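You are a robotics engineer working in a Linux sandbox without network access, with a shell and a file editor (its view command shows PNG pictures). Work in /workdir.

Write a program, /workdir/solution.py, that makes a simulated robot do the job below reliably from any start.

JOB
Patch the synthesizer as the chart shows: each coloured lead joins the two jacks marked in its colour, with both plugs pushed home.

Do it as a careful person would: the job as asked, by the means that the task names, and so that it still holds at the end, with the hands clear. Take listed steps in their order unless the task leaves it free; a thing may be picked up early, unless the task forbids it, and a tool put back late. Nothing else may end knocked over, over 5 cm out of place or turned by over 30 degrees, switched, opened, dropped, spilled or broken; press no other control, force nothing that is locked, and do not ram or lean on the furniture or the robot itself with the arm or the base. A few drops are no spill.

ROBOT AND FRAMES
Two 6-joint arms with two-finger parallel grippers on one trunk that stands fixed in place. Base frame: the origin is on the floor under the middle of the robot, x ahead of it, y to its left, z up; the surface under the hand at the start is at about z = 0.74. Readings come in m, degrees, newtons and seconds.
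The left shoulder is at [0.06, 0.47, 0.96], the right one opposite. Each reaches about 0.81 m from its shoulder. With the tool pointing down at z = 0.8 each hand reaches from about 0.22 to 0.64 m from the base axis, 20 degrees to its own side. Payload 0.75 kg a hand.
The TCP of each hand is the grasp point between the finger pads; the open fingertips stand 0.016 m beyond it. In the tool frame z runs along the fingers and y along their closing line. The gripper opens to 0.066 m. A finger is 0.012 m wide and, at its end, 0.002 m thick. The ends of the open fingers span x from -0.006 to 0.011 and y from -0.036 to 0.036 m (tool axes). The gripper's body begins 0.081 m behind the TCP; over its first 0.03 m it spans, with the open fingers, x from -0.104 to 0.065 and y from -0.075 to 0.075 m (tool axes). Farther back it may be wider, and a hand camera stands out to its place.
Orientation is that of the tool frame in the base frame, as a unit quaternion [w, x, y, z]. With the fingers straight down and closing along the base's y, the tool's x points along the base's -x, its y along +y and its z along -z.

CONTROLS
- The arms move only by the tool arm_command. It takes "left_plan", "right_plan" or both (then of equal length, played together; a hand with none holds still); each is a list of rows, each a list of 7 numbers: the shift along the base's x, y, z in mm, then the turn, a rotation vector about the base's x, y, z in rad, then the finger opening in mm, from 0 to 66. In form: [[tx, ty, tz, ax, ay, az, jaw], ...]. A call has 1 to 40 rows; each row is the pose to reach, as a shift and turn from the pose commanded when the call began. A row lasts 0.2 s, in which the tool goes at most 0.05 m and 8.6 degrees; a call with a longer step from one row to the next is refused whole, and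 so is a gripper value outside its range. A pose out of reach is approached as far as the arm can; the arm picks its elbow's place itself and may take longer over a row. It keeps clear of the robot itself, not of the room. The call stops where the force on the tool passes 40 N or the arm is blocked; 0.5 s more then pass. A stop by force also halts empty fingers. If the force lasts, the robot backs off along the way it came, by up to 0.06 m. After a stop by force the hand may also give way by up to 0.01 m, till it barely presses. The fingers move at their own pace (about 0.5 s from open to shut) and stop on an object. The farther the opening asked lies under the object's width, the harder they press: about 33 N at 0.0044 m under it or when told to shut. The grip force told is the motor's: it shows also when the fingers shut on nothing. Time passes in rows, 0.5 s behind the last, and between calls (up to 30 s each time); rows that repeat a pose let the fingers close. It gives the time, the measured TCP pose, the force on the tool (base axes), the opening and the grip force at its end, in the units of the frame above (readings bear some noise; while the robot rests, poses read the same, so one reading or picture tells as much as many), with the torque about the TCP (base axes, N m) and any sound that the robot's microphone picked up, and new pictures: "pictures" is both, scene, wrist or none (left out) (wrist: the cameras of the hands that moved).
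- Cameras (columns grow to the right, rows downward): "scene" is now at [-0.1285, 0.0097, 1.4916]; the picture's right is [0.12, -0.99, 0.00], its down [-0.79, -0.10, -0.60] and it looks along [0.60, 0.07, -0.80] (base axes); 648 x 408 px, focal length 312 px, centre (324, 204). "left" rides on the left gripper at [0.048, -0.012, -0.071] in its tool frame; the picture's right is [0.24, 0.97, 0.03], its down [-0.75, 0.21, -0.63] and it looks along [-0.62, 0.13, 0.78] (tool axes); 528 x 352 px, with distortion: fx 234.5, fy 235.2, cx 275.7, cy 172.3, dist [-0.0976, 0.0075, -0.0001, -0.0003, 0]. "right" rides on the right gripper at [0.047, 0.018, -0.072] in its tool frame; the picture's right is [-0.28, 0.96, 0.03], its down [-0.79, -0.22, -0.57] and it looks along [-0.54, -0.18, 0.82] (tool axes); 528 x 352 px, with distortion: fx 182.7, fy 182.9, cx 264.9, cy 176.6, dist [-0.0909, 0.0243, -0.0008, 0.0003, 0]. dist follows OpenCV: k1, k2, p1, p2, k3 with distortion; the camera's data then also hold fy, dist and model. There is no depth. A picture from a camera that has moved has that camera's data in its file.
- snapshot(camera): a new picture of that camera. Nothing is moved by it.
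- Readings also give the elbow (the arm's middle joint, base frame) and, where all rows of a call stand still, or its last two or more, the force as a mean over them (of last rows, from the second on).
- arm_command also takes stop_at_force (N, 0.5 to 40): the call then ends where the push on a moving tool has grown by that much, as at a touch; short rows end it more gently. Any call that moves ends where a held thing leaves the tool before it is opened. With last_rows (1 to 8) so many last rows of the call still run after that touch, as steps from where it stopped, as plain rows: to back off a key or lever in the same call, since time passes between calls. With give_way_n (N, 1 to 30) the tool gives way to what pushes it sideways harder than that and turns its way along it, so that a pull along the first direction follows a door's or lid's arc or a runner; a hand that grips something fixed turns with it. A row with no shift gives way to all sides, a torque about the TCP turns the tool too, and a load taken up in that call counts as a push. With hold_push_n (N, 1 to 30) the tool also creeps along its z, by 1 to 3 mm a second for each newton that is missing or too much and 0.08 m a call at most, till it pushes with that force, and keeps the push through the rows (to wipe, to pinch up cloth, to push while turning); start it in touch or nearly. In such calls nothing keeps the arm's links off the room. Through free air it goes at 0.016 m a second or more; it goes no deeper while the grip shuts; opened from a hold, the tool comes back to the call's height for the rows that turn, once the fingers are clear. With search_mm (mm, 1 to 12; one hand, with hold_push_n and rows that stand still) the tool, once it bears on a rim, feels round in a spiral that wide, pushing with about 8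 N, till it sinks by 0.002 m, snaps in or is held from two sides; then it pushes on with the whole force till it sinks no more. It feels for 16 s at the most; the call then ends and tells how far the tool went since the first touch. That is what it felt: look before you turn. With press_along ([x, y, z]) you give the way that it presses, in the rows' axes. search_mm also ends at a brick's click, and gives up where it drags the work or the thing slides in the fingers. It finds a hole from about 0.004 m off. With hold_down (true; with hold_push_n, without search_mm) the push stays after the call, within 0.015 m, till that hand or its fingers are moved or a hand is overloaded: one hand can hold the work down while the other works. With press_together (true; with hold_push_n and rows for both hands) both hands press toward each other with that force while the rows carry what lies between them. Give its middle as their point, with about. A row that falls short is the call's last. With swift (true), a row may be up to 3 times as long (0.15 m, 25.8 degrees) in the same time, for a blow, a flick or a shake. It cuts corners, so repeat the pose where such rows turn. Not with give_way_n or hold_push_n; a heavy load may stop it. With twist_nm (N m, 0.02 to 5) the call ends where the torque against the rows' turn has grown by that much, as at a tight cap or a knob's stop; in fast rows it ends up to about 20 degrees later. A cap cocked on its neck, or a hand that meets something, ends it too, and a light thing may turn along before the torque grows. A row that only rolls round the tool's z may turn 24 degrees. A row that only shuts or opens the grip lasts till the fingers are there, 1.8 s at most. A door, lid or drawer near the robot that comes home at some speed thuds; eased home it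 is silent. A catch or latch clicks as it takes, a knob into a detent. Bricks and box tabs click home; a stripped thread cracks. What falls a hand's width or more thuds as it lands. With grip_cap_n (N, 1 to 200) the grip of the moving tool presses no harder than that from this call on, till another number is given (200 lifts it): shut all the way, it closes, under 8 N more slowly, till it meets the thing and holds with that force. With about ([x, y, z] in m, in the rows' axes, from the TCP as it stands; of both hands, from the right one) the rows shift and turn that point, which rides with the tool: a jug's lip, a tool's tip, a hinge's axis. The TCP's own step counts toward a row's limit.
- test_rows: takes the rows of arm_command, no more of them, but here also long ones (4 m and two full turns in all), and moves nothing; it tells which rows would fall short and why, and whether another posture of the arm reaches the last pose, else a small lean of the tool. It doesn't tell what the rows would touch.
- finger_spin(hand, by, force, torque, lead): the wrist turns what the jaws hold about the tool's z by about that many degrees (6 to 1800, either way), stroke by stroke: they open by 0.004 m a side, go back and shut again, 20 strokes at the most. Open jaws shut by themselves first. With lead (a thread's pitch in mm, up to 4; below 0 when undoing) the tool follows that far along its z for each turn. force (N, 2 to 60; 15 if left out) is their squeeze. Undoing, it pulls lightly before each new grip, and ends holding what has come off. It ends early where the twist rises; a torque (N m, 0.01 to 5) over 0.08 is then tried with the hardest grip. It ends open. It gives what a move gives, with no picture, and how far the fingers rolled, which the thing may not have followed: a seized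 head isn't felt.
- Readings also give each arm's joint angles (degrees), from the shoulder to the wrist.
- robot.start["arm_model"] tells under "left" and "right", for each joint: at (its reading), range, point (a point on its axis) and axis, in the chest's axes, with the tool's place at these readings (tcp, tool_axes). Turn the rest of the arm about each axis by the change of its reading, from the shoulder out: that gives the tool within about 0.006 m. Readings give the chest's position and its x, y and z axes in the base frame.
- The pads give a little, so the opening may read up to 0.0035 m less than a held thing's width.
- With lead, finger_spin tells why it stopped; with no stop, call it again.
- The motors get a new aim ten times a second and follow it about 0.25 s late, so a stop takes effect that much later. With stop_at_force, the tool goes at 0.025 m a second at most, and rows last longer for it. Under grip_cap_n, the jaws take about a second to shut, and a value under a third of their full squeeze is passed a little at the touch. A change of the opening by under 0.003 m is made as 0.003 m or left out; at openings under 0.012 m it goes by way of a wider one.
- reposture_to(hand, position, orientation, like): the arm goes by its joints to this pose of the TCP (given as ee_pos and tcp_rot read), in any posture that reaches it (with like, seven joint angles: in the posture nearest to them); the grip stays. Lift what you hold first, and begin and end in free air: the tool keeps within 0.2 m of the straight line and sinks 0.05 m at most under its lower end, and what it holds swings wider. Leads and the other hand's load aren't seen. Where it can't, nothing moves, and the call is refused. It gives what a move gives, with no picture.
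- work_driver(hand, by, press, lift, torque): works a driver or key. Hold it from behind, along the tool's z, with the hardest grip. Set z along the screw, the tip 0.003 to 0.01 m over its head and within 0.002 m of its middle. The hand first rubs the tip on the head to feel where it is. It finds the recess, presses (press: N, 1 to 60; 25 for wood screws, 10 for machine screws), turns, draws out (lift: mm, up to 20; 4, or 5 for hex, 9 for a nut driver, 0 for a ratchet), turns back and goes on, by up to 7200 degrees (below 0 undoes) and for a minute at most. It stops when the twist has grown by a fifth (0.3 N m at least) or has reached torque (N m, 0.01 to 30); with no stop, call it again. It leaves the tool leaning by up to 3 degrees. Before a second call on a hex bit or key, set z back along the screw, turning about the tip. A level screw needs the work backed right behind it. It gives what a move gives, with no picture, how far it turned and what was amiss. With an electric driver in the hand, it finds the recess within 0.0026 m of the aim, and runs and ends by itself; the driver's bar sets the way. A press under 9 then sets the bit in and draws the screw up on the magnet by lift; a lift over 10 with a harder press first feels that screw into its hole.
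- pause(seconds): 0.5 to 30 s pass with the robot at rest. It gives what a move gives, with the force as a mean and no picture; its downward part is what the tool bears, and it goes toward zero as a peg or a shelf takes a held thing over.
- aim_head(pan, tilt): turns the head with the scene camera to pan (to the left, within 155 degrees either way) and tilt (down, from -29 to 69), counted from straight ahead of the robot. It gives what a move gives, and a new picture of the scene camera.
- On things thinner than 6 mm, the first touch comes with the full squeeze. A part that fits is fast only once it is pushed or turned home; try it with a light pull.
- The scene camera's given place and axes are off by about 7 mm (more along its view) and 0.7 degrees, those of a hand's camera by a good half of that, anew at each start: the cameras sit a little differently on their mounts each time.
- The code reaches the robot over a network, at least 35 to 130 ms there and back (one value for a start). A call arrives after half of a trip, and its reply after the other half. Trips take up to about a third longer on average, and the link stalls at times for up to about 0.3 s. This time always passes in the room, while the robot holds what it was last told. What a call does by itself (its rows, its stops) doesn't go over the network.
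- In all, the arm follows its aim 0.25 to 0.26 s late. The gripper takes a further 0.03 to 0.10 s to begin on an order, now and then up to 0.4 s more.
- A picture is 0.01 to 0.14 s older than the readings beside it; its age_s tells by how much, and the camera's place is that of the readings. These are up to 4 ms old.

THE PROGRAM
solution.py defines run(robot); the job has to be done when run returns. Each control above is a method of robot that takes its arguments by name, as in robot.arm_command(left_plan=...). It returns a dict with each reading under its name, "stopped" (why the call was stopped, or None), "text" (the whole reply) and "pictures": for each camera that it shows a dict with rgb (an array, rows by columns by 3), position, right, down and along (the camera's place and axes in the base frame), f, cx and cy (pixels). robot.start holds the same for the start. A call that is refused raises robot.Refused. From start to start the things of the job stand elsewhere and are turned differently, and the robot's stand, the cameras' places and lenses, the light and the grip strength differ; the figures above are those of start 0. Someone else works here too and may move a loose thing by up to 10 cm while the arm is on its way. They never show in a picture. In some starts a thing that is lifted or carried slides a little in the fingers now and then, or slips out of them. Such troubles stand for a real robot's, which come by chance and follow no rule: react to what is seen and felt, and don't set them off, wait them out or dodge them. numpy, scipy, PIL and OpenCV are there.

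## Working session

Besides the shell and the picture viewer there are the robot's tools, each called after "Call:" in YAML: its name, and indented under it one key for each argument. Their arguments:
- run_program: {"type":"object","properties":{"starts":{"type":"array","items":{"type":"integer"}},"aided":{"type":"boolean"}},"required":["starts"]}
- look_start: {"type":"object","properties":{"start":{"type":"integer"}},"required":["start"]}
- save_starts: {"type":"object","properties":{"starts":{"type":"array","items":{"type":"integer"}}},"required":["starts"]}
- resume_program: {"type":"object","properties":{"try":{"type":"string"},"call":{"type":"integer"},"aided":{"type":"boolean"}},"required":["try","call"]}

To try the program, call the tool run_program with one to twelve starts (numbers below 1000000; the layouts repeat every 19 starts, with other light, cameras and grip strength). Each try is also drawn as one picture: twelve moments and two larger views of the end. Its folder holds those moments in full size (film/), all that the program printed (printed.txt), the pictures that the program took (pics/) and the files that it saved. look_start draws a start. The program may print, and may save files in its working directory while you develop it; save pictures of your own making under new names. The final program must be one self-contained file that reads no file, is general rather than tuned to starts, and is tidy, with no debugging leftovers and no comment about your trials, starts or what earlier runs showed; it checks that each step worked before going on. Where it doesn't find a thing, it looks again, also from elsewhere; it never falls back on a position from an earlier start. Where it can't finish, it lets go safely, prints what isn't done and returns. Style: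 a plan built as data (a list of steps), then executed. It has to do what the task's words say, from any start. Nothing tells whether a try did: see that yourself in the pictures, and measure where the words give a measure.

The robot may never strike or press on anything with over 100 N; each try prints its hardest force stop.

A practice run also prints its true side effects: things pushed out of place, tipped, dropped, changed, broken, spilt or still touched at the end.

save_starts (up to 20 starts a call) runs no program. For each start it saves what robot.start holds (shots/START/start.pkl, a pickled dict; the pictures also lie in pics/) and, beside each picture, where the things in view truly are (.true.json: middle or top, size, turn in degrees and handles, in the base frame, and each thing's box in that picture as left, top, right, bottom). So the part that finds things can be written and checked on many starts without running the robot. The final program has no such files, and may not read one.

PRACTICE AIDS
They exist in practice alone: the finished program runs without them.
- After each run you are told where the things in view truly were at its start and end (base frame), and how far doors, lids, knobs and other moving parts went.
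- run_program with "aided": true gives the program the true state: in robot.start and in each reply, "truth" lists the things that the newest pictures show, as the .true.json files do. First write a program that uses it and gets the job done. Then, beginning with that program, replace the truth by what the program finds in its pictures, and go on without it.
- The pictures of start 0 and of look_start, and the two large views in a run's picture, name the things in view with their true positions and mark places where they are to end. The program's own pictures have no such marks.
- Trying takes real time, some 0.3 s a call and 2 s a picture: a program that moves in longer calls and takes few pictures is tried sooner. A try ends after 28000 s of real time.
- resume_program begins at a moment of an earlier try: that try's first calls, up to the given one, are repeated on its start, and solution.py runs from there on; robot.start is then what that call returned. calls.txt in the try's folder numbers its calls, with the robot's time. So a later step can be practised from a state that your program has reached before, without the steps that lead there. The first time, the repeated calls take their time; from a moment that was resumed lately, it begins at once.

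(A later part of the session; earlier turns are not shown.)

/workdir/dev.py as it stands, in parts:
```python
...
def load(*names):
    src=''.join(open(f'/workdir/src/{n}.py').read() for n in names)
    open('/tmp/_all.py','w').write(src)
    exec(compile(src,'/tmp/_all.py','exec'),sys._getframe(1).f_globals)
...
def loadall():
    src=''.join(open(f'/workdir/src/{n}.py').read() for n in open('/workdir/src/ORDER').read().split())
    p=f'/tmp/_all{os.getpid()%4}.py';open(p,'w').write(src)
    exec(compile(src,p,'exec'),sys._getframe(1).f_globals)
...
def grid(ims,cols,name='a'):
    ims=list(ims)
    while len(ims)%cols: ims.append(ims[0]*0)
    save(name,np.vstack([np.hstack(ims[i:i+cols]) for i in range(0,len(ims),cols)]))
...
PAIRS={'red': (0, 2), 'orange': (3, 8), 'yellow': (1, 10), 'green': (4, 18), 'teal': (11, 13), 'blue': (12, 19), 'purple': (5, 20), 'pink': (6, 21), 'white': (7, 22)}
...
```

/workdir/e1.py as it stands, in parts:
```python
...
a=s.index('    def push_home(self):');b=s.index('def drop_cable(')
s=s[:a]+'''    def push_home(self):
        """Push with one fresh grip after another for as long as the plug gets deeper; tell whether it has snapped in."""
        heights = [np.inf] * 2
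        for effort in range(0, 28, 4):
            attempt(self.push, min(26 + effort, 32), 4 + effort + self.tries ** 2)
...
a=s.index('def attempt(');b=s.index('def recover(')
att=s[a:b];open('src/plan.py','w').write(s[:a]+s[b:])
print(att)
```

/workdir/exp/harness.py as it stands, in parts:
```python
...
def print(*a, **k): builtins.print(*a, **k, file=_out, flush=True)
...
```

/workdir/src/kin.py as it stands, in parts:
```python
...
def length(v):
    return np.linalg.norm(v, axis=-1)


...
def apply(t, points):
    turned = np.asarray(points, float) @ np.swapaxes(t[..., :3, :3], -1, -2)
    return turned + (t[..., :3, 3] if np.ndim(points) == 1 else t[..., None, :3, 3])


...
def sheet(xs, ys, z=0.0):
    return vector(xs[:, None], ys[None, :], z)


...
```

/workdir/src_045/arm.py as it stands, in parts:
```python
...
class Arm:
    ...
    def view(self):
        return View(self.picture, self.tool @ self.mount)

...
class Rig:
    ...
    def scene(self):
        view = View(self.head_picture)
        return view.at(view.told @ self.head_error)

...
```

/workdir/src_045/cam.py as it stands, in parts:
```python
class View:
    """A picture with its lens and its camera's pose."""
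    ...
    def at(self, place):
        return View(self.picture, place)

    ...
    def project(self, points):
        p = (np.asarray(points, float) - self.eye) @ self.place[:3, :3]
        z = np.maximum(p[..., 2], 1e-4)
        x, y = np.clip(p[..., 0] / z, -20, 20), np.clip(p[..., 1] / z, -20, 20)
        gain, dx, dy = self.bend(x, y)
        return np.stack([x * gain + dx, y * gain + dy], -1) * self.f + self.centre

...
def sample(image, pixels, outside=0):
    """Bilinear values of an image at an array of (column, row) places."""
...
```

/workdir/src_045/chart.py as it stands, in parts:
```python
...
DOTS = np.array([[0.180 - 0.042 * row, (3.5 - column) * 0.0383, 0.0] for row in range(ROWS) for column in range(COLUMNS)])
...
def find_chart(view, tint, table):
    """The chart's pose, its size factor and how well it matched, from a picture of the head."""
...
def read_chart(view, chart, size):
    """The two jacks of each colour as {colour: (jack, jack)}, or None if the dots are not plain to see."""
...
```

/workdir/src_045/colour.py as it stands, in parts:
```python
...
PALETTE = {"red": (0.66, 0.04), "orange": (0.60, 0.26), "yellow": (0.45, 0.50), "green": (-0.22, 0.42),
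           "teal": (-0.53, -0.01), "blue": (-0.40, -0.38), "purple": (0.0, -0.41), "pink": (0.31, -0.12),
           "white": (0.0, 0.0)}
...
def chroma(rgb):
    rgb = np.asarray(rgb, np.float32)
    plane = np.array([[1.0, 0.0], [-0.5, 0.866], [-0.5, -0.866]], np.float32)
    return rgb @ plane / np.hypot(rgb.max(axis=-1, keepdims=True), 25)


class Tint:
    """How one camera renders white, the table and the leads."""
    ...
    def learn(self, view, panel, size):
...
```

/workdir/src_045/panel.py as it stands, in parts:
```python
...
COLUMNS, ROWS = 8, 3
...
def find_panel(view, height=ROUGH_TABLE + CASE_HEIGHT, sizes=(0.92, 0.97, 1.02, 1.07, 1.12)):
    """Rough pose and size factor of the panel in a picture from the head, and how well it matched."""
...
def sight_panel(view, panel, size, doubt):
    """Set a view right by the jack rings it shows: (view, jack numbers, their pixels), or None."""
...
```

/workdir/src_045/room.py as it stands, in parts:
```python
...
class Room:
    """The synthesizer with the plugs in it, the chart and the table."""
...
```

```bash
cd /workdir; python sm.py 45 | cut -c1-330; for s in 99 124; do echo == $s; tail -n 22 runs/045_start$s/out.txt | cut -c1-200; done
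```

```text
start96 
  white: P74 H102 C114 Ir130.. H156 T171 Ir177.. L202 
  pink: P212 H230 C242 Il258.. H281 T295 Il301.. L327 
  purple: P338 H354 C366 Il383.. H420 T433 Il439.. L466 
  blue: P476 H492 C504 Il520.. H545 T559 Il565.. L588 
  teal: P598 H614 H624 C636 Il652bb.. H717 T731 Il737.. L763 
  green: P773 H789 H799 C811 Il827.. H854 T867 Il873.. L900 
  orange: P910 H926 H938 C950 Il966.. H990 T1003 Il1009.. L1031 
  yellow: P1041 H1057 H1067 C1079 Il1095.. H1124 T1137 Il1143b.. L1185 
  red: P1196 H1213 C1225 Il1241.. H1274 T1288 Il1296.. L1320 <SEATED 18>
start97 
  white: P74 H102 H112 C124 Il140.. H166 T180 Il186.. L208 
  pink: P218 H237 C249 Il266.. H295 T310 Il316.. L344 
  purple: P354 H370 C382 Il398.. H425 T438 Il444.. L469 
  blue: P479 H496 C508 Il524.. H550 T563 <right hand got no good hold> T571 Il578.. L604 
  teal: P615 H631 H641 C653 Il669.. H699 T712 <right hand got no good hold> T720 Il726.. L751 
  green: P761 H777 H789 C801 Il817.. H841 T854 Il860.. L883 
  orange: P893 H909 H921 C933 Il949.. H974 T987 Il993.. L1019 
  yellow: P1026 H1042 H1052 C1064 Il1080.. H1105 T1118 Il1124.. L1151 
  red: P1161 H1178 C1190 Il1207bb.. H1274 T1287 Il1293.. L1318 <SEATED 18>
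start98 
  white: P74 H90 C102 Ir118.. H143 T158 Ir164.. L185 
  pink: P195 H212 H222 C234 Ir250 S260 <pink plug does not find its jack> Ir263b.. H306 T319 Ir325.. L358 
  purple: P368 H384 H396 C408 Ir424.. H461 T476 Ir482.. L517 
  blue: P527 H545 C557 HANG557 Il576.. H619 T632 <right hand got no good hold> T640 Il646.. L672 
  teal: P682 H702 H712 C724 Il740b.. H789 T803 Il809.. L833 
  green: P843 H859 H871 C883 Il901.. H934 T948 Il956.. L979 
  orange: P989 H1005 H1015 C1027 Il1043.. H1082 T1096 Il1105.. L1134 
  yellow: P1144 H1160 H1170 C1182 Il1198.. H1222 T1236 Il1244bb.. L1303 
  red: P1311 H1328 C1340 Il1358.. H1382 T1397 Il1405.. L1432 <SEATED 18>
start99 
  white: P74 H102 <right hand does not see white plug> H107 <right hand does not see white plug> H110 C122 Ir138 S146 <white plug does not find its jack> H150 C162 <left hand does not see white plug> C164 HANG164 <left hand does not see white plug> C171 HANG171 Ir204 S212 <white plug does not find its jack> H216 C228 HANG228 <le
  pink: P486 H503 H513 C525 Ir541 S549 <pink plug does not find its jack> Ir552b.. H599 T612 Ir618.. L650 
  purple: P660 H676 H686 C698 Ir714 S722 <purple plug does not find its jack> Exception: too many troubles
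start120 
  white: P74 H106 C118 Ir142.. H165 T180 Ir186.. L213 
  pink: P223 H240 H250 C262 Ir278.. H309 T322 Ir328.. L356 
  purple: P366 H383 C395 Il411.. H438 T452 Il458.. L488 
  blue: P498 <no blue plug was found that can be picked up> P561 <no blue plug was found that can be picked up> P619 D644 <blue lead had to be laid elsewhere first> P653 H672 C684 Il700.. H730 T743 Il749.. L775 
  teal: P785 H801 H811 C823 Il839bb.. H904 T917 Il923.. L949 
  green: P959 <a move was stopped: stopped in row 5 (right hand): force on > P964 H980 H992 C1004 Il1021.. H1063 T1078 Il1084.. L1112 
  orange: P1119 H1135 H1145 C1157 Il1173.. H1199 T1214 <something holds right arm back> SHED1219 T1223 Il1229.. L1255 
  yellow: P1262 H1280 H1290 C1302 Il1319.. H1346 T1359 Il1366.. L1391 
  red: P1402 H1419 C1431 Il1447.. H1491 T1506 Il1512.. L1538 <SEATED 18>
start122 
  white: P74 H90 <right hand does not see white plug> H93 H103 C115 Il131.. H157 T172 Il178.. L202 
  pink: P212 H231 C243 Il259.. H286 T299 Il305.. L333 
  purple: P343 H360 C372 Il388.. H418 T432 Il438.. L463 
  blue: P473 H490 C502 Il518.. H546 T559 Il565.. L592 
  teal: P602 H622 H632 C644 Il660bb... H735 T748 Il754.. L782 
  green: P792 H808 H818 C830 Il846bb.. H905 T918 Il924.. L949 
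  orange: P959 H975 H985 C997 Il1013.. H1039 T1052 Il1060.. L1087 
  yellow: P1097 H1113 H1123 C1135 Il1151.. H1180 T1193 Il1199.. L1227 
  red: P1238 H1255 C1267 Il1283.. H1310 T1323 Il1331.. L1360 <SEATED 18>
start124 
start126 
  white: P74 H98 C110 Ir126.. H149 T164 Ir170.. L199 
  pink: P209 H228 H238 C250 Ir266.. H297 T311 Ir317.. L341 
  purple: P351 H367 H377 C389 Ir405.. H438 T451 Ir457.. L498 
  blue: P508 H525 C537 Il553.. H583 T596 Il602.. L636 
  teal: P646 H662 H672 C684 Il700 S711 <teal plug does not find its jack> Il714b.. H756 T769 Il775.. L800 
  green: P811 H838 H848 C860 Il876.. H910 T924 Il930.. L959 
  orange: P969 H986 H996 C1008 Il1024.. H1053 T1066 Il1074.. L1098 
  yellow: P1108 H1126 H1136 C1148 Il1165.. H1191 T1204 Il1210.. L1236 
  red: P1248 H1265 C1277 Il1293.. H1321 T1336 Il1343.. L1366 <SEATED 18>
start127 
  white: P74 H106 C118 <left hand does not see white plug> C126 HANG126 <left hand does not see white plug> C129 HANG129 <left hand does not see white plug> C132 HANG132 Ir149.. H174 <right hand does not see white plug> H180 <white plug has turned in left hand> H183 <white plug has turned in left hand> H186 T198 Ir204.. L228 
  pink: P238 H258 C270 Il286.. H311 T326 Il332.. L358 
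  purple: P368 H389 C401 Il417.. H441 T456 Il463.. L485 
  blue: P495 H511 C523 Il539.. H567 T580 Il586.. L610 
  teal: P620 H636 H646 C658 Il674.. H702 T716 Il722.. L746 
  green: P756 <a move was stopped: stopped in row 4 (right hand): force on > P761 H777 H787 C799 Il815.. H845 T860 Il868.. L892 
  orange: P902 H920 <right hand does not see orange plug> H923 H933 C945 Il961.. H988 T1003 Il1009.. L1036 
  yellow: P1046 H1063 THUD H1073 C1085 Il1101.. H1126 T1139 Il1145bb.. L1207 
  red: P1218 H1235 C1247 Il1264b.. H1305 T1318 Il1324.. L1349 <SEATED 18>
start129 
  white: P74 H90 H100 C112 Il128.. H149 T162 Il168.. L192 
  pink: P202 H219 C231 Il247.. H272 T285 Il291.. L313 
  purple: P323 H340 C352 Il368.. H392 T406 Il412.. L441 
  blue: P451 H468 C480 Il496.. H525 T538 Il544....... L615 
  teal: P625 H641 H651 C663 Il679bb.. H747 T760 Il766.. L793 
  green: P804 H820 H830 C842 Il858bb.. H922 T935 Il941.. L967 
  orange: P977 H993 H1003 C1015 Il1031.. H1054 T1067 Il1073.. L1095 
  yellow: P1105 H1121 H1131 C1143 <right hand got no good hold> C1161 HANG1161 Il1181.. H1208 T1221 Il1227bb.. L1290 
  red: P1300 H1317 C1329 Il1346.. H1373 T1386 Il1392.. L1428 <SEATED 18>
start131 
  white: P74 H90 C104 Ir120.. H147 T160 Ir166.. L194 
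  pink: P201 H217 C229 Il245 S255 <pink plug does not find its jack> Il258b.. H302 <pink plug has turned in right hand> H308 T320 Il326.. L354 
  purple: P364 H381 C393 Il409 S419 <purple plug does not find its jack> Il422b.. H465 <purple plug has turned in right hand> H470 T483 Il490.. L515 
  blue: P525 H541 C553 Il569.. H596 T609 Il615... L653 
  teal: P663 H679 H689 C701 Il717.. H746 T759 Il765.. L794 
  green: P804 H820 H830 C842 Il858.. H885 T898 Il905.. L930 
  orange: P940 H960 H970 C982 Il998.. H1027 T1042 Il1050.. L1075 
  yellow: P1085 H1102 H1112 C1124 Il1140.. H1170 T1183 Il1189b.. L1233 
  red: P1243 H1259 C1271 Il1288.. H1316 T1329 Il1335.. L1360 <SEATED 18>
start132 
  white: P74 H98 H108 C120 Il136.. H161 <left hand does not see white plug> H167 <left hand does not see white plug> H170 T182 Il188.. L210 
  pink: P220 H236 C248 Il264.. H288 T303 Il309.. L331 
  purple: P341 H371 <left arm cannot go straight there> H378 C390 HANG390 Il407.. H436 T449 Il457.. L482 
  blue: P492 H509 C521 Il537... H571 T584 Il590.... L632 
  teal: P642 H658 H668 C680 Il696.. H733 T746 Il752.. L778 
  green: P788 H804 H814 C826 Il842.. H866 T879 Il887.. L913 
  orange: P923 H943 H953 C965 Il981.. H1008 T1021 Il1027.. L1050 
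  yellow: P1060 H1077 H1087 C1099 Il1116.. H1144 T1157 Il1163.. L1190 
  red: P1200 H1218 C1230 Il1246.. H1272 T1286 Il1294.. <NOT SNAPPED> S1411 <red plug does not go home> H1414 H1424 T1436 Il1444b... L1499 <SEATED 18>
== 99
[720 t=1141]   mv withdraw r 411 -9 923 e -1.2 0.1 -1.6 F 0 2 -0 o 13.7
[720 t=1141]   opt nearby 0.0 0.00 0.00 0.00 0.00 0.00 0.00 cpu 0.0
[721 t=1143]   mv withdraw r 406 -15 949 e -0.9 -0.4 -1.0 F 1 -1 -1 o 13.7
[721 t=1143]   opt nearby 0.0 0.00 0.00 0.00 0.00 0.00 0.00 cpu 0.0
[722 t=1144]   mv withdraw r 402 -19 976 e -0.4 0.6 -0.6 F -1 0 1 o 13.7
[722 t=1144] SHOW_PLUG right purple
[722 t=1144]   opt show_plug 0.9 0.43 -0.10 1.24 0.28 -0.22 0.84 -1.02 1.25 cpu 0.1
[722 t=1144]   opt travel 0.1  cpu 0.8
[723 t=1150]   mv follow r 423 -109 1263 e -0.8 -0.1 4.6 F 7 5 6 o 13.7 l 432 -30 1247 e -0.7 -0.9 -3.6 F 1 -1 -4 o 5.4
[724 t=1150]   fit see_slant 0.66 d -1.4 -1.5 1.7 tilt 1.2 -0.0
[725 t=1150]   fit see_own 0.37 d -1.3 -0.5 1.2 tilt -0.0 0.1
[725 t=1150]   held see_slant 6.5 -0.4 25.1 lat 0.1 slid 0.1 0.37
[725 t=1150]   slant held 6.5 -0.4 25.1 phi 23.8 0.66
Trouble: the purple plug does not find its jack
[725 t=1150] RECOVER
  File "solution.py", line 2431, in main
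    carry_out(rig, step)
  File "solution.py", line 2261, in carry_out
    action, *arguments = advance(rig, step, worker, jacks, failures)
  File "solution.py", line 2417, in advance
    if TROUBLES[0] >= LIMIT: raise Exception("too many troubles")
Exception: too many troubles
== 124
[56 t=71]   rings add 14
[57 t=75]   mv survey_room r 360 -119 933 e 0.4 -0.9 0.0 F 5 6 -2 o 66.0
[58 t=76]   grip r 66.0 66.0 F 6 5 -3
[59 t=76]   rings add 21
[60 t=79]   mv survey_room r 376 -168 923 e -0.2 0.3 -0.1 F -6 -5 -1 o 66.0
[61 t=80]   grip r 66.0 66.0 F -5 -6 -0
[62 t=80]   rings add 24
[63 t=83]   mv survey_room r 318 -136 944 e -0.1 -0.3 1.5 F -4 -8 -2 o 66.0
[64 t=84]   grip r 66.0 66.0 F -6 -8 -2
[65 t=84]   rings add 21
[66 t=87]   mv survey_room r 290 -83 962 e 0.0 0.5 -0.7 F -6 -8 -0 o 66.0
[67 t=88]   grip r 66.0 66.0 F -7 -8 -1
[68 t=88]   rings add 10
[69 t=92]   mv survey_room r 290 -180 903 e -0.2 0.8 0.2 F 4 5 -1 o 66.0
[70 t=92]   grip r 66.0 66.0 F 3 4 -1
[71 t=92]   rings add 12
[72 t=95]   mv survey_room r 370 -420 1123 e -0.3 0.3 2.9 F 0 1 -4 o 66.0
  File "solution.py", line 2427, in main
    rig = Rig(robot); survey_room(rig); PLAN = make_plan(study_chart(rig))
  File "solution.py", line 1352, in study_chart
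    raise Trouble("the chart could not be read")
<run_path>.Trouble: the chart could not be read
```

```bash
cd /workdir && cat src/chart.py src/calib.py src/colour.py; python sm.py 45 99 | cut -c1-900
```

```text
# ---------------------------------------------------------------------------------------------- the chart
# Its frame: origin amid its lower edge, x up its face, y to the left, z out of its face; nominal measures.

CHART_HEIGHT, CHART_SIDE, CHART_SLOPE = 0.283, 0.2, np.radians(60)
DOTS = np.array([[0.180 - 0.042 * row, (3.5 - column) * 0.0383, 0.0] for row in range(ROWS) for column in range(COLUMNS)])


def chart_drawing(points):
    """How dark and how colourful a chart is at points of its frame, whatever patch it shows."""
    def patch(low, high):
        return box_gap(points[..., :2], low, high) < 0

    dark = 0.55 * patch([0.259, -0.157], [0.277, 0.189]) + 0.25 * patch([0.074, -0.159], [0.254, 0.159])
    dark += 0.2 * patch([0.238, -0.15], [0.248, 0.15])
    vivid = np.zeros_like(dark)
    for place in DOTS:
        vivid += 0.7 * (length(points - place) < 0.009)
        dark += 0.2 * patch(place[:2] + [0.012, -0.011], place[:2] + [0.02, 0.011])
    for key in sheet(np.array([0.057, 0.033]), np.array([0.181, 0.051, -0.078])).reshape(-1, 3)[:, :2]:
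        vivid += patch(key - 0.0095, key + 0.0095)
        dark += 0.3 * patch(key - [0.009, 0.08], key + [0.009, -0.014])
    return np.dstack([dark + 0.4 * vivid, vivid]).astype(np.float32)


def find_chart(view, tint, table):
    """The chart's pose, its size factor and how well it matched, from a picture of the head."""
    step = 0.004
    rgb = view.rgb * tint.gain
    layers = np.dstack([-np.log(rgb.mean(axis=2) + 60), 1.5 * length(chroma(rgb))]).astype(np.float32)
    points = sheet(np.arange(0.022, 0.282, step), np.arange(-49, 50) * step)
    drawing = cv2.GaussianBlur(chart_drawing(points), (0, 0), 0.7)

    def standing(x, y, yaw):
        return pose(about(Z, yaw) @ about(Y, -CHART_SLOPE), vector(x, y, table + 0.003))

    def match(x, yaw, size=1.07):
        plane = apply(standing(x, 0, yaw), sheet(np.arange(-0.01, 0.315, step), np.arange(-135, 161) * step) * size)
        score = cv2.matchTemplate(sample(layers, view.project(plane)), drawing, cv2.TM_CCOEFF_NORMED)
        i, j = np.unravel_index(np.argmax(score), score.shape)
        foot = plane[i, j + 49] - 0.022 * size * standing(x, 0, yaw)[:3, 0]
        return score[i, j], *view.on_plane(view.project(foot), UP * (table + 0.003))[:2], yaw

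    def mismatch(values):
        charts = standing(*values.T[:3])
        charts[:, :3, :3] *= values[:, 3, None, None]
        seen, drawn = sample(layers, view.project(apply(charts, points.reshape(-1, 3)[::2]))), drawing.reshape(-1, 2)[::2]
        return -unit((seen - seen.mean(axis=1, keepdims=True)).reshape(len(values), -1)) @ unit((drawn - drawn.mean(axis=0)).ravel())

    rough = sorted(match(x, yaw) for x in np.arange(0.45, 0.95, 0.035) for yaw in np.radians(np.arange(-36, 37, 4)))
    values, cost = minimise(mismatch, [[*place[1:], size] for place in rough[-3:] for size in (1.0, 1.07, 1.14)],
                            [0.008, 0.005, 0.03, 0.035], 400, 12)
    return standing(*values[:3]), values[3], -cost


def read_chart(view, chart, size):
    """The two jacks of each colour as {colour: (jack, jack)}, or None if the dots are not plain to see."""
    def colours(points):
        near = sheet(np.linspace(-0.0025, 0.0025, 3), np.linspace(-0.0025, 0.0025, 3)).reshape(-1, 3)
        return sample(view.rgb, view.project(apply(chart, (points[:, None] + near) * size))).mean(axis=1)

    ground = np.median(colours(DOTS[:COLUMNS] + [0.04, 0, 0]), axis=0)
    dots = colours(DOTS) / ground
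    seen = np.column_stack([chroma(dots * 150), 1.5 * dots.max(axis=1) * (length(chroma(dots * 150)) < 0.12)])
    shades = np.array([[*shade, 1.95 * (name == "white")] for name, shade in PALETTE.items()] + [[0, 0, 1.2]])
    slots = np.r_[np.repeat(np.arange(len(PALETTE)), 2), [len(PALETTE)] * len(DOTS)]
    gaps = length(seen[:, None] - shades[slots])
    kinds = slots[linear_sum_assignment(gaps ** 2)[1]]
    pairs = {name: tuple(np.nonzero(kinds == kind)[0].tolist()) for kind, name in enumerate(PALETTE) if kind in kinds}
    plain = length(seen - shades[kinds]).max() < 0.3 and all(len(pair) == 2 for pair in pairs.values())
    return pairs if pairs and plain else None


# ---------------------------------------------------------------------------------------------- surveying

class Survey:
    """Finds the panel's place and size, with the errors of the joints and the cameras, from sightings of the jacks."""
    SPREAD = np.r_[0.05, 0.02, 0.02, 0.02, 0.05,
                   np.tile(np.r_[0.02, 0.007, 0.01, 0.04, 0.04, 0.04, [0.006] * 3, 0.003, 0.003, 0.008], 2),
                   [0.01] * 3, 0.006, 0.006, 0.015]
    PART = {"left": slice(5, 17), "right": slice(17, 29), "scene": slice(29, 35)}
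    NOISE = np.diag(np.repeat([0.0016, 0.0006], 3) ** 2)

    def __init__(self, rig):
        self.rig, self.rough = rig, (rig.room.panel, rig.room.size)
        self.values, self.sightings = np.zeros(len(self.SPREAD)), []

    def add(self, arm, doubt):
        """Keep what the newest picture of a hand, or of the head if arm is None, shows of the jacks."""
        room = self.rig.room
        seen = sight_panel(arm.view if arm else self.rig.scene, room.panel, room.size, doubt)
        if seen is None or len(seen[1]) < 7:
            return False
        (arm.tint if arm else self.rig.head_tint).learn(seen[0], room.panel, room.size)
        view, _, spread = fit_camera(seen[0], room.jacks[seen[1]], seen[2], (0.3, 0.3), 0.15)
        weight = np.linalg.inv(np.linalg.cholesky(spread + (self.NOISE if arm else 0)))
        place = inverse(room.panel) @ view.place
        place[:3, 3] /= room.size
        self.sightings.append((arm, arm.reading if arm else view.told, place, weight))
        return True

    def placed(self, values):
        return nudged(self.rough[0], np.r_[0, 0, values[:4]]), self.rough[1] * (1 + values[4])

    def misfits(self, values):
        panel, size = self.placed(values)
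        out = []
        for arm, reading, place, weight in self.sightings:
            error = values[self.PART[arm.hand if arm else "scene"]]
            model = arm.kin.forward(reading + error[:6]) @ arm.told_mount if arm else reading
            model = model @ pose(turn(error[-6:-3]), error[-3:])
            seen = panel @ pose(place[:3, :3], place[:3, 3] * size)
            out.append(weight @ np.r_[cv2.Rodrigues(seen[:3, :3] @ model[:3, :3].T)[0][:, 0], seen[:3, 3] - model[:3, 3]])
        return np.array(out)

    def solve(self):
        """Set the rig by all sightings so far; gives how badly each of them fits."""
        for tolerance in (100, 15, 6, 6):
            misfit = self.misfits(self.values)
            trust = 1 / (1 + (length(misfit)[:, None] / tolerance) ** 2)
            slope = np.array([((self.misfits(self.values + step) - misfit) * trust).ravel() / 0.02
                              for step in np.diag(self.SPREAD) * 0.02]).T
            self.values = self.values - self.SPREAD * np.linalg.solve(
                slope.T @ slope + np.eye(len(self.values)), slope.T @ (misfit * trust).ravel() + self.values / self.SPREAD)
        self.rig.room.panel, self.rig.room.size = self.placed(self.values)
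        for arm in self.rig.arms:
            error = self.values[self.PART[arm.hand]]
            arm.offset, arm.mount = error[:6], arm.told_mount @ pose(turn(error[6:9]), error[9:])
        error = self.values[self.PART["scene"]]
        self.rig.head_error = pose(turn(error[:3]), error[3:])
        return length(self.misfits(self.values))


# Tool poses for viewing the panel: ahead of, beside and above its middle, heading inward and tilt (degrees).
SURVEY_POSES = [(-0.09, 0.20, 0.17, 60, 15), (-0.10, 0.10, 0.12, 30, 10), (-0.12, 0.10, 0.11, -25, 25),
                (-0.06, 0.07, 0.13, -10, 55), (-0.05, 0.00, 0.12, 15, 45), (-0.04, 0.10, 0.11, 45, 20),
                (-0.02, 0.15, 0.13, 85, 45), (0.00, 0.20, 0.12, 110, 15), (-0.06, 0.17, 0.14, 75, -20),
                (-0.10, 0.12, 0.16, 0, -25), (-0.15, 0.22, 0.10, 45, 10)]
HEAD_AIMS = [(5, 48), (15, 40), (-8, 42), (20, 55)]


def survey_room(rig):
    """Find the panel from the head, then measure it and each arm's errors with the hand cameras."""
    for arm in rig.arms:
        rig.fix_aim(arm)
    rig.move({arm: [parked(arm)] for arm in rig.arms})
    for pan, tilt in HEAD_AIMS:
        rig.head_picture = rig.call("aim_head", pan=pan, tilt=tilt)["pictures"]["scene"]
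        panel, size, score = find_panel(rig.scene)
        rig.room = Room(panel, size)
        survey = Survey(rig)
        if score > 0.5 and survey.add(None, (0.02, 0.01)):
            break
    else:
        raise Trouble("the synthesizer was not found")
    for arm in rig.arms:
        count = 0
        for x, y, z, inward, tilt in SURVEY_POSES:
            axes = leaning(bearing(panel[:3, 0]) - arm.side * np.radians(inward), np.radians(tilt))
            spot = apply(panel, [x, y * arm.side, z])
            spot[0] = max(spot[0], PLATFORM_EDGE + 0.09)
            postures = arm.kin.solve(pose(axes, spot + np.outer([0, 0.03, 0.06, 0.09], unit((arm.kin.shoulder - spot) * LEVEL))))
            for q in postures[arm.kin.leeway(postures).min(axis=1) > 0][:1]:
                rig.move({arm: [q]})
                rig.grip(arm, WIDE)
                rig.look(arm)
                count += survey.add(arm, np.array([0.06, 0.014]) / np.sqrt(1 + 2 * count))
                survey.solve()
        rig.move({arm: [parked(arm)]})
        if count < 6:
            raise Trouble("the %s camera does not see the jacks" % arm.hand)


def study_chart(rig):
    """Find the chart and read it: {colour: (jack, jack)}. Two pictures from the head have to agree."""
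    room, readings = rig.room, []
    for pan, tilt in HEAD_AIMS[1::-1] + HEAD_AIMS[::-1]:
        rig.head_picture = rig.call("aim_head", pan=pan, tilt=tilt)["pictures"]["scene"]
        room.chart, room.chart_size, score = find_chart(rig.scene, rig.head_tint, room.table)
        pairs = score > 0.45 and read_chart(rig.scene, room.chart, room.chart_size)
        if pairs and pairs in readings:
            return pairs
        readings.append(pairs)
    raise Trouble("the chart could not be read")


# Lead colours as places in the chroma plane (toward red, toward yellow-green) of a white-balanced picture.
PALETTE = {"red": (0.66, 0.04), "orange": (0.60, 0.26), "yellow": (0.45, 0.50), "green": (-0.22, 0.42),
           "teal": (-0.53, -0.01), "blue": (-0.40, -0.38), "purple": (0.0, -0.41), "pink": (0.31, -0.12),
           "white": (0.0, 0.0)}
KNOWN = 4    # by so much a lead's colour is favoured once it is known which plug is in view


def chroma(rgb):
    rgb = np.asarray(rgb, np.float32)
    plane = np.array([[1.0, 0.0], [-0.5, 0.866], [-0.5, -0.866]], np.float32)
    return rgb @ plane / np.hypot(rgb.max(axis=-1, keepdims=True), 25)


class Tint:
    """How one camera renders white, the table and the leads."""

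    def __init__(self):
        self.whites, self.tables, self.hues = [], [], np.ones(60)
        self.gain, self.table, self.leads = np.ones(3, np.float32), np.array([0.22, 0.2]), np.array(list(PALETTE.values()))

    def learn(self, view, panel, size):
        def colours(points):
            points = apply(panel, points.reshape(-1, 3) * size)
            pixels = view.project(points)
            values = sample(view.rgb, pixels[view.inside(pixels) & (view.depth(points) > 0)]).astype(np.float32)
            return values[np.argsort(values.sum(axis=1))]

        face = colours(sheet(np.arange(-0.055, 0.068, 0.0015), np.arange(-0.15, 0.15, 0.0015)))
        self.whites.append(unit(face[int(0.85 * len(face)):int(0.98 * len(face))].mean(axis=0)))
        white = np.median(self.whites, axis=0)
        self.gain = (white.mean() / white).astype(np.float32)
        beside = np.r_[-0.34:-0.2:0.01, 0.2:0.34:0.01]
        table = colours(sheet(np.arange(-0.14, 0.1, 0.01), beside, -CASE_HEIGHT))
        table = table[(table.max(axis=1) > 90) & (table.max(axis=1) < 250)]
        if len(table) > 60:
            self.tables.append(np.median(table, axis=0))
            self.table = np.median(chroma(np.array(self.tables) * self.gain), axis=0)
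        self.learn_reds(chroma(cv2.blur(view.rgb, (2, 2)) * self.gain))

    def learn_reds(self, shades):
        """Red and orange lie only 20 degrees of hue apart, so find where this camera shows the two."""
        self.hues += np.histogram(np.degrees(bearing(shades[length(shades) > 0.45])), 60, (-15.5, 44.5))[0]
        counts = cv2.GaussianBlur(self.hues, (0, 0), 2).ravel()
        shift = np.radians(np.argmax(counts[10:31] * counts[30:51] * np.hanning(31)[5:-5]) - 10)
        self.leads[:2] = [PALETTE["red"], PALETTE["orange"]] @ about(Z, -shift)[:2, :2]

    def likeness(self, rgb, colour, favour=1):
        """From 0 to 1: how much each pixel looks like this lead (None: any lead) and not like another or the table."""
        rgb = rgb * self.gain
        shades = np.vstack([self.leads, self.table, self.table * 1.2], dtype=np.float32)
        softness = float(np.clip(0.11 * dot(self.table, self.table), 0.002, 0.011)) if colour == "white" else 0.011
        votes = np.exp(np.minimum((chroma(rgb) @ shades.T - 0.5 * dot(shades, shades)) / softness, 70))
        mine = votes[..., list(PALETTE).index(colour)] if colour else votes[..., :len(PALETTE)].sum(axis=-1)
        share = favour * mine / (votes.sum(axis=-1) + (favour - 1) * mine)
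        return share * np.clip(rgb.max(axis=-1) / (50 if favour == 1 else 40) - 1, 0, 1) if colour == "white" else share
start99 
  white: P74 H102 <right hand does not see white plug> H107 <right hand does not see white plug> H110 C122 Ir138 S146 <white plug does not find its jack> H150 C162 <left hand does not see white plug> C164 HANG164 <left hand does not see white plug> C171 HANG171 Ir204 S212 <white plug does not find its jack> H216 C228 HANG228 <left hand does not see white plug> C231 HANG231 <left hand got no good hold> C250 HANG250 THUD <a move was stopped: stopped in row 17 (right hand): held thi> P258 THUD H274 H288 H298 Ir310 S318 <white plug does not find its jack> H321 H331 Ir345b.. P389 H419 H432 T444 Ir450.. L476 
  pink: P486 H503 H513 C525 Ir541 S549 <pink plug does not find its jack> Ir552b.. H599 T612 Ir618.. L650 
  purple: P660 H676 H686 C698 Ir714 S722 <purple plug does not find its jack> Exception: too many troubles
```

```bash
cd /workdir && ls runs/045_start124/pics | tail -8; python - <<'E'
import cv2,glob
f=sorted(glob.glob('/workdir/runs/045_start124/pics/*scene.png'))
im=cv2.imread(f[-1]); print(f)
cv2.imwrite('/workdir/v/a.png',cv2.resize(im,None,fx=1.8,fy=1.8,interpolation=cv2.INTER_CUBIC))
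E
```

```text
089_scene.json
089_scene.png
090_scene.json
090_scene.png
091_scene.json
091_scene.png
092_scene.json
092_scene.png
['/workdir/runs/045_start124/pics/000_scene.png', '/workdir/runs/045_start124/pics/004_scene.png', '/workdir/runs/045_start124/pics/087_scene.png', '/workdir/runs/045_start124/pics/088_scene.png', '/workdir/runs/045_start124/pics/089_scene.png', '/workdir/runs/045_start124/pics/090_scene.png', '/workdir/runs/045_start124/pics/091_scene.png', '/workdir/runs/045_start124/pics/092_scene.png']
```

View /workdir/v/a.png

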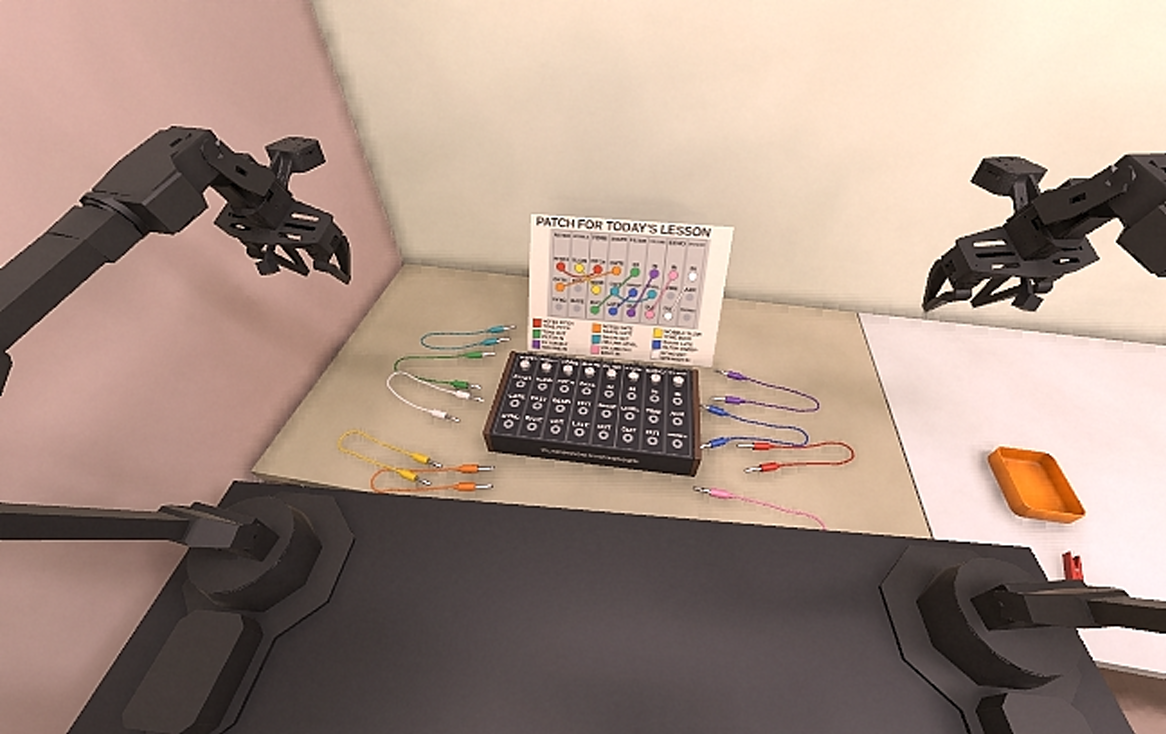

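```bash
cd /workdir && cat dev.py | head -60; ls *.py | tr '\n' ' '; ls shots | tr '\n' ' '; cat runs/045_start124/pics/092_scene.json
```

```text
import pickle,glob,os,sys
def load(*names):
    src=''.join(open(f'/workdir/src/{n}.py').read() for n in names)
    open('/tmp/_all.py','w').write(src)
    exec(compile(src,'/tmp/_all.py','exec'),sys._getframe(1).f_globals)
import numpy as np,cv2
from scipy.spatial.transform import Rotation
np.set_printoptions(precision=4,suppress=True,linewidth=200)
def toolof(r,h):
    w=list(r[h+'_tcp_rot']);T=np.eye(4);T[:3,:3]=Rotation.from_quat(w[1:]+w[:1]).as_matrix();T[:3,3]=r[h+'_ee_pos'];return T
def rundir(n): return glob.glob(f'/workdir/runs/{int(n):03d}_*')[0]
def log(n): return pickle.load(open(rundir(n)+'/log.pkl','rb'))
def save(name,rgb): cv2.imwrite('/workdir/v/'+name+'.png',np.ascontiguousarray(rgb[...,::-1]) if rgb.ndim==3 else rgb)
def logof(name): return pickle.load(open('/workdir/runs/'+name+'/log.pkl','rb'))
import zlib,io
def loadall():
    src=''.join(open(f'/workdir/src/{n}.py').read() for n in open('/workdir/src/ORDER').read().split())
    p=f'/tmp/_all{os.getpid()%4}.py';open(p,'w').write(src)
    exec(compile(src,p,'exec'),sys._getframe(1).f_globals)
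def kept(path):
    g=sys.modules['__main__'].__dict__
    class U(pickle.Unpickler):
        def persistent_load(self,p): return None if p=='robot' else g[p]
    if not path.startswith('/'): path='/workdir/runs/'+path
    o=U(io.BytesIO(zlib.decompress(open(path,'rb').read()))).load()
    if hasattr(o[0],'arms'):
        for t in [a.tint for a in o[0].arms]+[o[0].head_tint]: t.__dict__={**g['Tint']().__dict__,**t.__dict__}
    return o
rad=np.radians
def drawplug(view,plug,size,px=300,label='',span=.05):
    g=sys.modules['__main__'].__dict__
    P,_=g['outline'](view.eye,plug[None,:3,3],plug[None,:3,2],size,g['MARKS']);p=view.project(P[0])
    c=view.project(plug[:3,3]-.004*plug[:3,2]);half=max(np.abs(p-c).max()*1.35,20)
    k=px/2/half;sg=-1 if view.rgb.shape[0]==352 else 1
    M=np.array([[sg*k,0,px/2-sg*k*c[0]],[0,sg*k,px/2-sg*k*c[1]]])
    im=cv2.warpAffine(view.rgb,M,(px,px),flags=cv2.INTER_CUBIC)
    for q in p@M[:,:2].T+M[:,2]: cv2.circle(im,tuple(int(round(x*16)) for x in q),16,(0,255,255),-1,cv2.LINE_AA,4)
    cv2.putText(im,label,(3,12),0,.4,(255,255,0),1)
    return im
def grid(ims,cols,name='a'):
    ims=list(ims)
    while len(ims)%cols: ims.append(ims[0]*0)
    save(name,np.vstack([np.hstack(ims[i:i+cols]) for i in range(0,len(ims),cols)]))
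def oldrig(s):
    "a rig from the survey checkpoints of run 008, in the new form"
    g=sys.modules['__main__'].__dict__
    rig,sv=kept(f'008_start{s}/state_95.bin')[:2]
    rig.arms=[rig.arms['left'],rig.arms['right']];room=rig.room=g['Room'](sv.__dict__['panel'],sv.__dict__['size'])
    v=kept(f'008_start{s}/keep_73_scene.bin');rig.head_picture=v.picture;rig.head_error=np.linalg.inv(v.told)@v.place
    rig.head_tint=g['Tint']();rig.head_tint.learn(v,room.panel,room.size)
    room.chart,room.chart_size,_=g['find_chart'](v,rig.head_tint,room.table)
    for a,n in zip(rig.arms,('87_scanleft','92_scanright')):
        a.hold=a.held=None;a.tint=g['Tint']();a.tint.learn(kept(f'008_start{s}/keep_{n}.bin'),room.panel,room.size);a.reading=g['parked'](a)-a.offset
    return rig
PAIRS={'red': (0, 2), 'orange': (3, 8), 'yellow': (1, 10), 'green': (4, 18), 'teal': (11, 13), 'blue': (12, 19), 'purple': (5, 20), 'pink': (6, 21), 'white': (7, 22)}
def views(run):
    "({n: View}, entries, fits, rig) of a run"
    g=sys.modules['__main__'].__dict__;run=str(run)
    d=rundir(run) if run.isdigit() else '/workdir/runs/%03d_start%s'%(int(run.split('_')[0]),run.split('_')[1])
    V,F=pickle.load(open(d+'/views.pkl','rb'))
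br.py build.py cg.py chr.py cn.py crop.py dev.py e1.py e2.py e3.py e4.py e5.py e6.py e7.py ed.py fs.py hb.py hk.py ho.py ins.py km.py lk.py m2.py mock.py mont.py oc.py op.py op2.py p1.py p2.py p3.py p4.py pr.py ps.py pt.py r1.py r2.py r3.py r4.py r5.py r6.py r7.py r9.py rf.py rod.py sc.py sm.py sn.py solution.py t.py t1.py t2.py t3.py tc.py tp.py tw.py vw.py w1.py w2.py w3.py w4.py w5.py wb.py wh.py wk.py wt.py wv.py zj.py 0 1 10 100 101 102 103 104 105 106 107 108 109 11 110 111 112 113 114 115 116 117 118 119 12 13 14 15 16 17 18 2 3 4 5 6 7 8 9 {"position": [-0.1231, 0.0073, 1.4987], "right": [0.0864, -0.9963, 0.0], "down": [-0.741, -0.0643, -0.6684], "along": [0.6659, 0.0578, -0.7438], "f": 252.9, "cx": 324.0, "cy": 204.0, "age_s": 0.038}
```

```bash
cd /workdir && cat > ch2.py <<'E'
from dev import *
import json
loadall()
def pic(f):
    p=json.load(open(f[:-4]+'.json'));p['rgb']=np.ascontiguousarray(cv2.imread(f)[...,::-1]);return p
def prep(f):
    v=View(pic(f));v=v.at(v.told);panel,size,sc=find_panel(v);room=Room(panel,size);t=Tint()
    seen=sight_panel(v,panel,size,(0.02,0.01))
    t.learn(seen[0] if seen else v,panel,size)
    chart,cs,score=find_chart(v,t,room.table)
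    return v,chart,cs,score
if __name__=='__main__':
    out={}
    for d in sorted(glob.glob('runs/04[35]_start*')+glob.glob('runs/038_start*')+glob.glob('runs/03[0-7]_start*')):
        fs=sorted(glob.glob(d+'/pics/08[5-9]_scene.png'))
        s=d.split('start')[1]
        if any(k[0]==s for k in out): continue
        for f in fs[:2]:
            v,chart,cs,score=prep(f);r=read_chart(v,chart,cs)
            out[s,f]=(chart,cs,score)
            print(s,round(v.f[0]),round(score,2),r==PAIRS if r else None,end='; ',flush=True)
    pickle.dump(out,open('/tmp/charts.pkl','wb'))
E
time python ch2.py
```

```text
0 312 0.59 True; 0 312 0.61 True; 1 293 0.6 True; 1 293 0.59 True; 10 266 0.59 True; 10 266 0.59 True; 12 286 0.6 True; 12 286 0.6 True; 3 249 0.72 True; 3 249 0.71 True; 4 243 0.63 True; 4 243 0.63 True; 7 322 0.62 True; 7 322 0.63 True; 9 296 0.32 None; 9 296 0.32 None; 20 292 0.7 True; 20 292 0.7 True; 25 310 0.58 True; 25 310 0.57 True; 26 322 0.69 True; 26 322 0.69 True; 28 260 0.31 None; 28 260 0.3 None; 29 263 0.68 True; 29 263 0.68 True; 30 278 0.62 True; 30 278 0.62 True; 32 319 0.6 True; 32 319 0.6 True; 33 276 0.66 True; 33 276 0.65 True; 34 313 0.53 True; 34 313 0.54 True; 35 289 0.62 True; 35 289 0.62 True; 36 268 0.66 True; 36 268 0.66 True; 56 281 0.66 True; 56 281 0.66 True; 57 254 0.7 True; 57 254 0.7 True; 58 299 0.67 True; 58 299 0.67 True; 59 285 0.68 True; 59 285 0.68 True; 61 257 0.71 True; 61 257 0.7 True; 64 251 0.62 True; 64 251 0.62 True; 66 288 0.71 True; 66 288 0.71 True; 68 268 0.69 True; 68 268 0.69 True; 70 334 0.57 True; 70 334 0.57 True; 71 310 0.62 True; 71 310 0.61 True; 72 307 0.69 True; 72 307 0.69 True; 74 258 0.71 True; 74 258 0.71 True; 75 270 0.7 True; 75 270 0.69 True; 76 249 0.69 True; 76 249 0.69 True; 78 312 0.66 True; 78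 312 0.66 True; 80 310 0.69 True; 80 310 0.69 True; 81 278 0.62 True; 81 278 0.62 True; 82 321 0.66 True; 82 321 0.66 True; 83 247 0.71 True; 83 247 0.71 True; 85 255 0.37 None; 85 255 0.37 None; 87 302 0.68 True; 87 302 0.68 True; 89 257 0.68 True; 89 257 0.68 True; 90 289 0.61 True; 90 289 0.61 True; 92 258 0.63 True; 92 258 0.62 True; 94 264 0.71 True; 94 264 0.71 True; 120 247 0.71 True; 120 247 0.71 True; 122 320 0.62 True; 122 320 0.62 True; 124 253 0.65 None; 124 253 0.65 None; 126 277 0.72 True; 126 277 0.71 True; 127 248 0.69 True; 127 248 0.7 True; 129 258 0.71 True; 129 258 0.7 True; 131 328 0.67 True; 131 328 0.67 True; 132 282 0.66 True; 132 282 0.66 True; 96 321 0.64 True; 96 321 0.64 True; 97 246 0.71 True; 97 246 0.7 True; 98 272 0.72 True; 98 272 0.72 True; 99 243 0.69 True; 99 243 0.68 True; 
real	4m6.635s
user	4m58.856s
sys	0m15.518s
```

```bash
cd /workdir && cat > ch3.py <<'E'
from ch2 import *
C=pickle.load(open('/tmp/charts.pkl','rb'))
def dotsof(view,chart,size):
    def colours(points):
        near = sheet(np.linspace(-0.0025, 0.0025, 3), np.linspace(-0.0025, 0.0025, 3)).reshape(-1, 3)
        return sample(view.rgb, view.project(apply(chart, (points[:, None] + near) * size))).mean(axis=1)
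    ground = np.median(colours(DOTS[:COLUMNS] + [0.04, 0, 0]), axis=0)
    return colours(DOTS),ground
ims=[]
for (s,f),(chart,cs,score) in list(C.items())[::2]:
    v=View(pic(f));v=v.at(v.told)
    d,g=dotsof(v,chart,cs);dots=d/g
    ch=chroma(dots*150)
    kinds={j:n for n,p in PAIRS.items() for j in p}
    gaps=[length(ch[j]-PALETTE[kinds[j]]) for j in kinds if kinds[j]!='white']
    e=[j for j in range(24) if j not in kinds]
    if score>.45 and (max(gaps)>.2 or s=='124' or length(ch[[7,22]+e]).max()>.08):
        print(s,'ground',g.round(),'gap %.2f'%max(gaps),'white',length(ch[[7,22]]).round(2),dots[[7,22]].max(1).round(2),'empty',length(ch[e]).round(2),dots[e].max(1).round(2))
    if s in('124','85','9'):
        P=apply(chart,sheet(np.arange(0.29,0,-0.001),np.arange(.21,-.21,-.001))*cs)
        im=np.ascontiguousarray(sample(v.rgb,v.project(P)).astype(np.uint8))
        for p in DOTS: cv2.circle(im,(int((.21-p[1])*1000),int((.29-p[0])*1000)),2,(0,255,255),-1)
        ims.append(im)
grid(ims,3)
E
python ch3.py
```

```text
3 ground [226. 222. 202.] gap 0.20 white [0.09 0.08] [1.25 1.24] empty [0.03 0.04 0.04 0.03 0.03 0.03] [0.88 0.88 0.88 0.84 0.84 0.86]
57 ground [177. 157. 145.] gap 0.21 white [0.02 0.02] [1.37 1.36] empty [0.02 0.02 0.01 0.01 0.02 0.01] [0.84 0.87 0.85 0.85 0.84 0.86]
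76 ground [173. 166. 154.] gap 0.24 white [0.02 0.02] [1.38 1.37] empty [0.02 0.02 0.03 0.02 0.02 0.02] [0.86 0.86 0.87 0.84 0.85 0.87]
120 ground [155. 141. 146.] gap 0.25 white [0.02 0.01] [1.36 1.37] empty [0.03 0.03 0.03 0.02 0.02 0.03] [0.87 0.87 0.88 0.85 0.86 0.87]
124 ground [217. 192. 182.] gap 0.13 white [0.13 0.09] [1.37 1.3 ] empty [0.03 0.03 0.04 0.02 0.03 0.03] [0.84 0.86 0.88 0.83 0.82 0.86]
```

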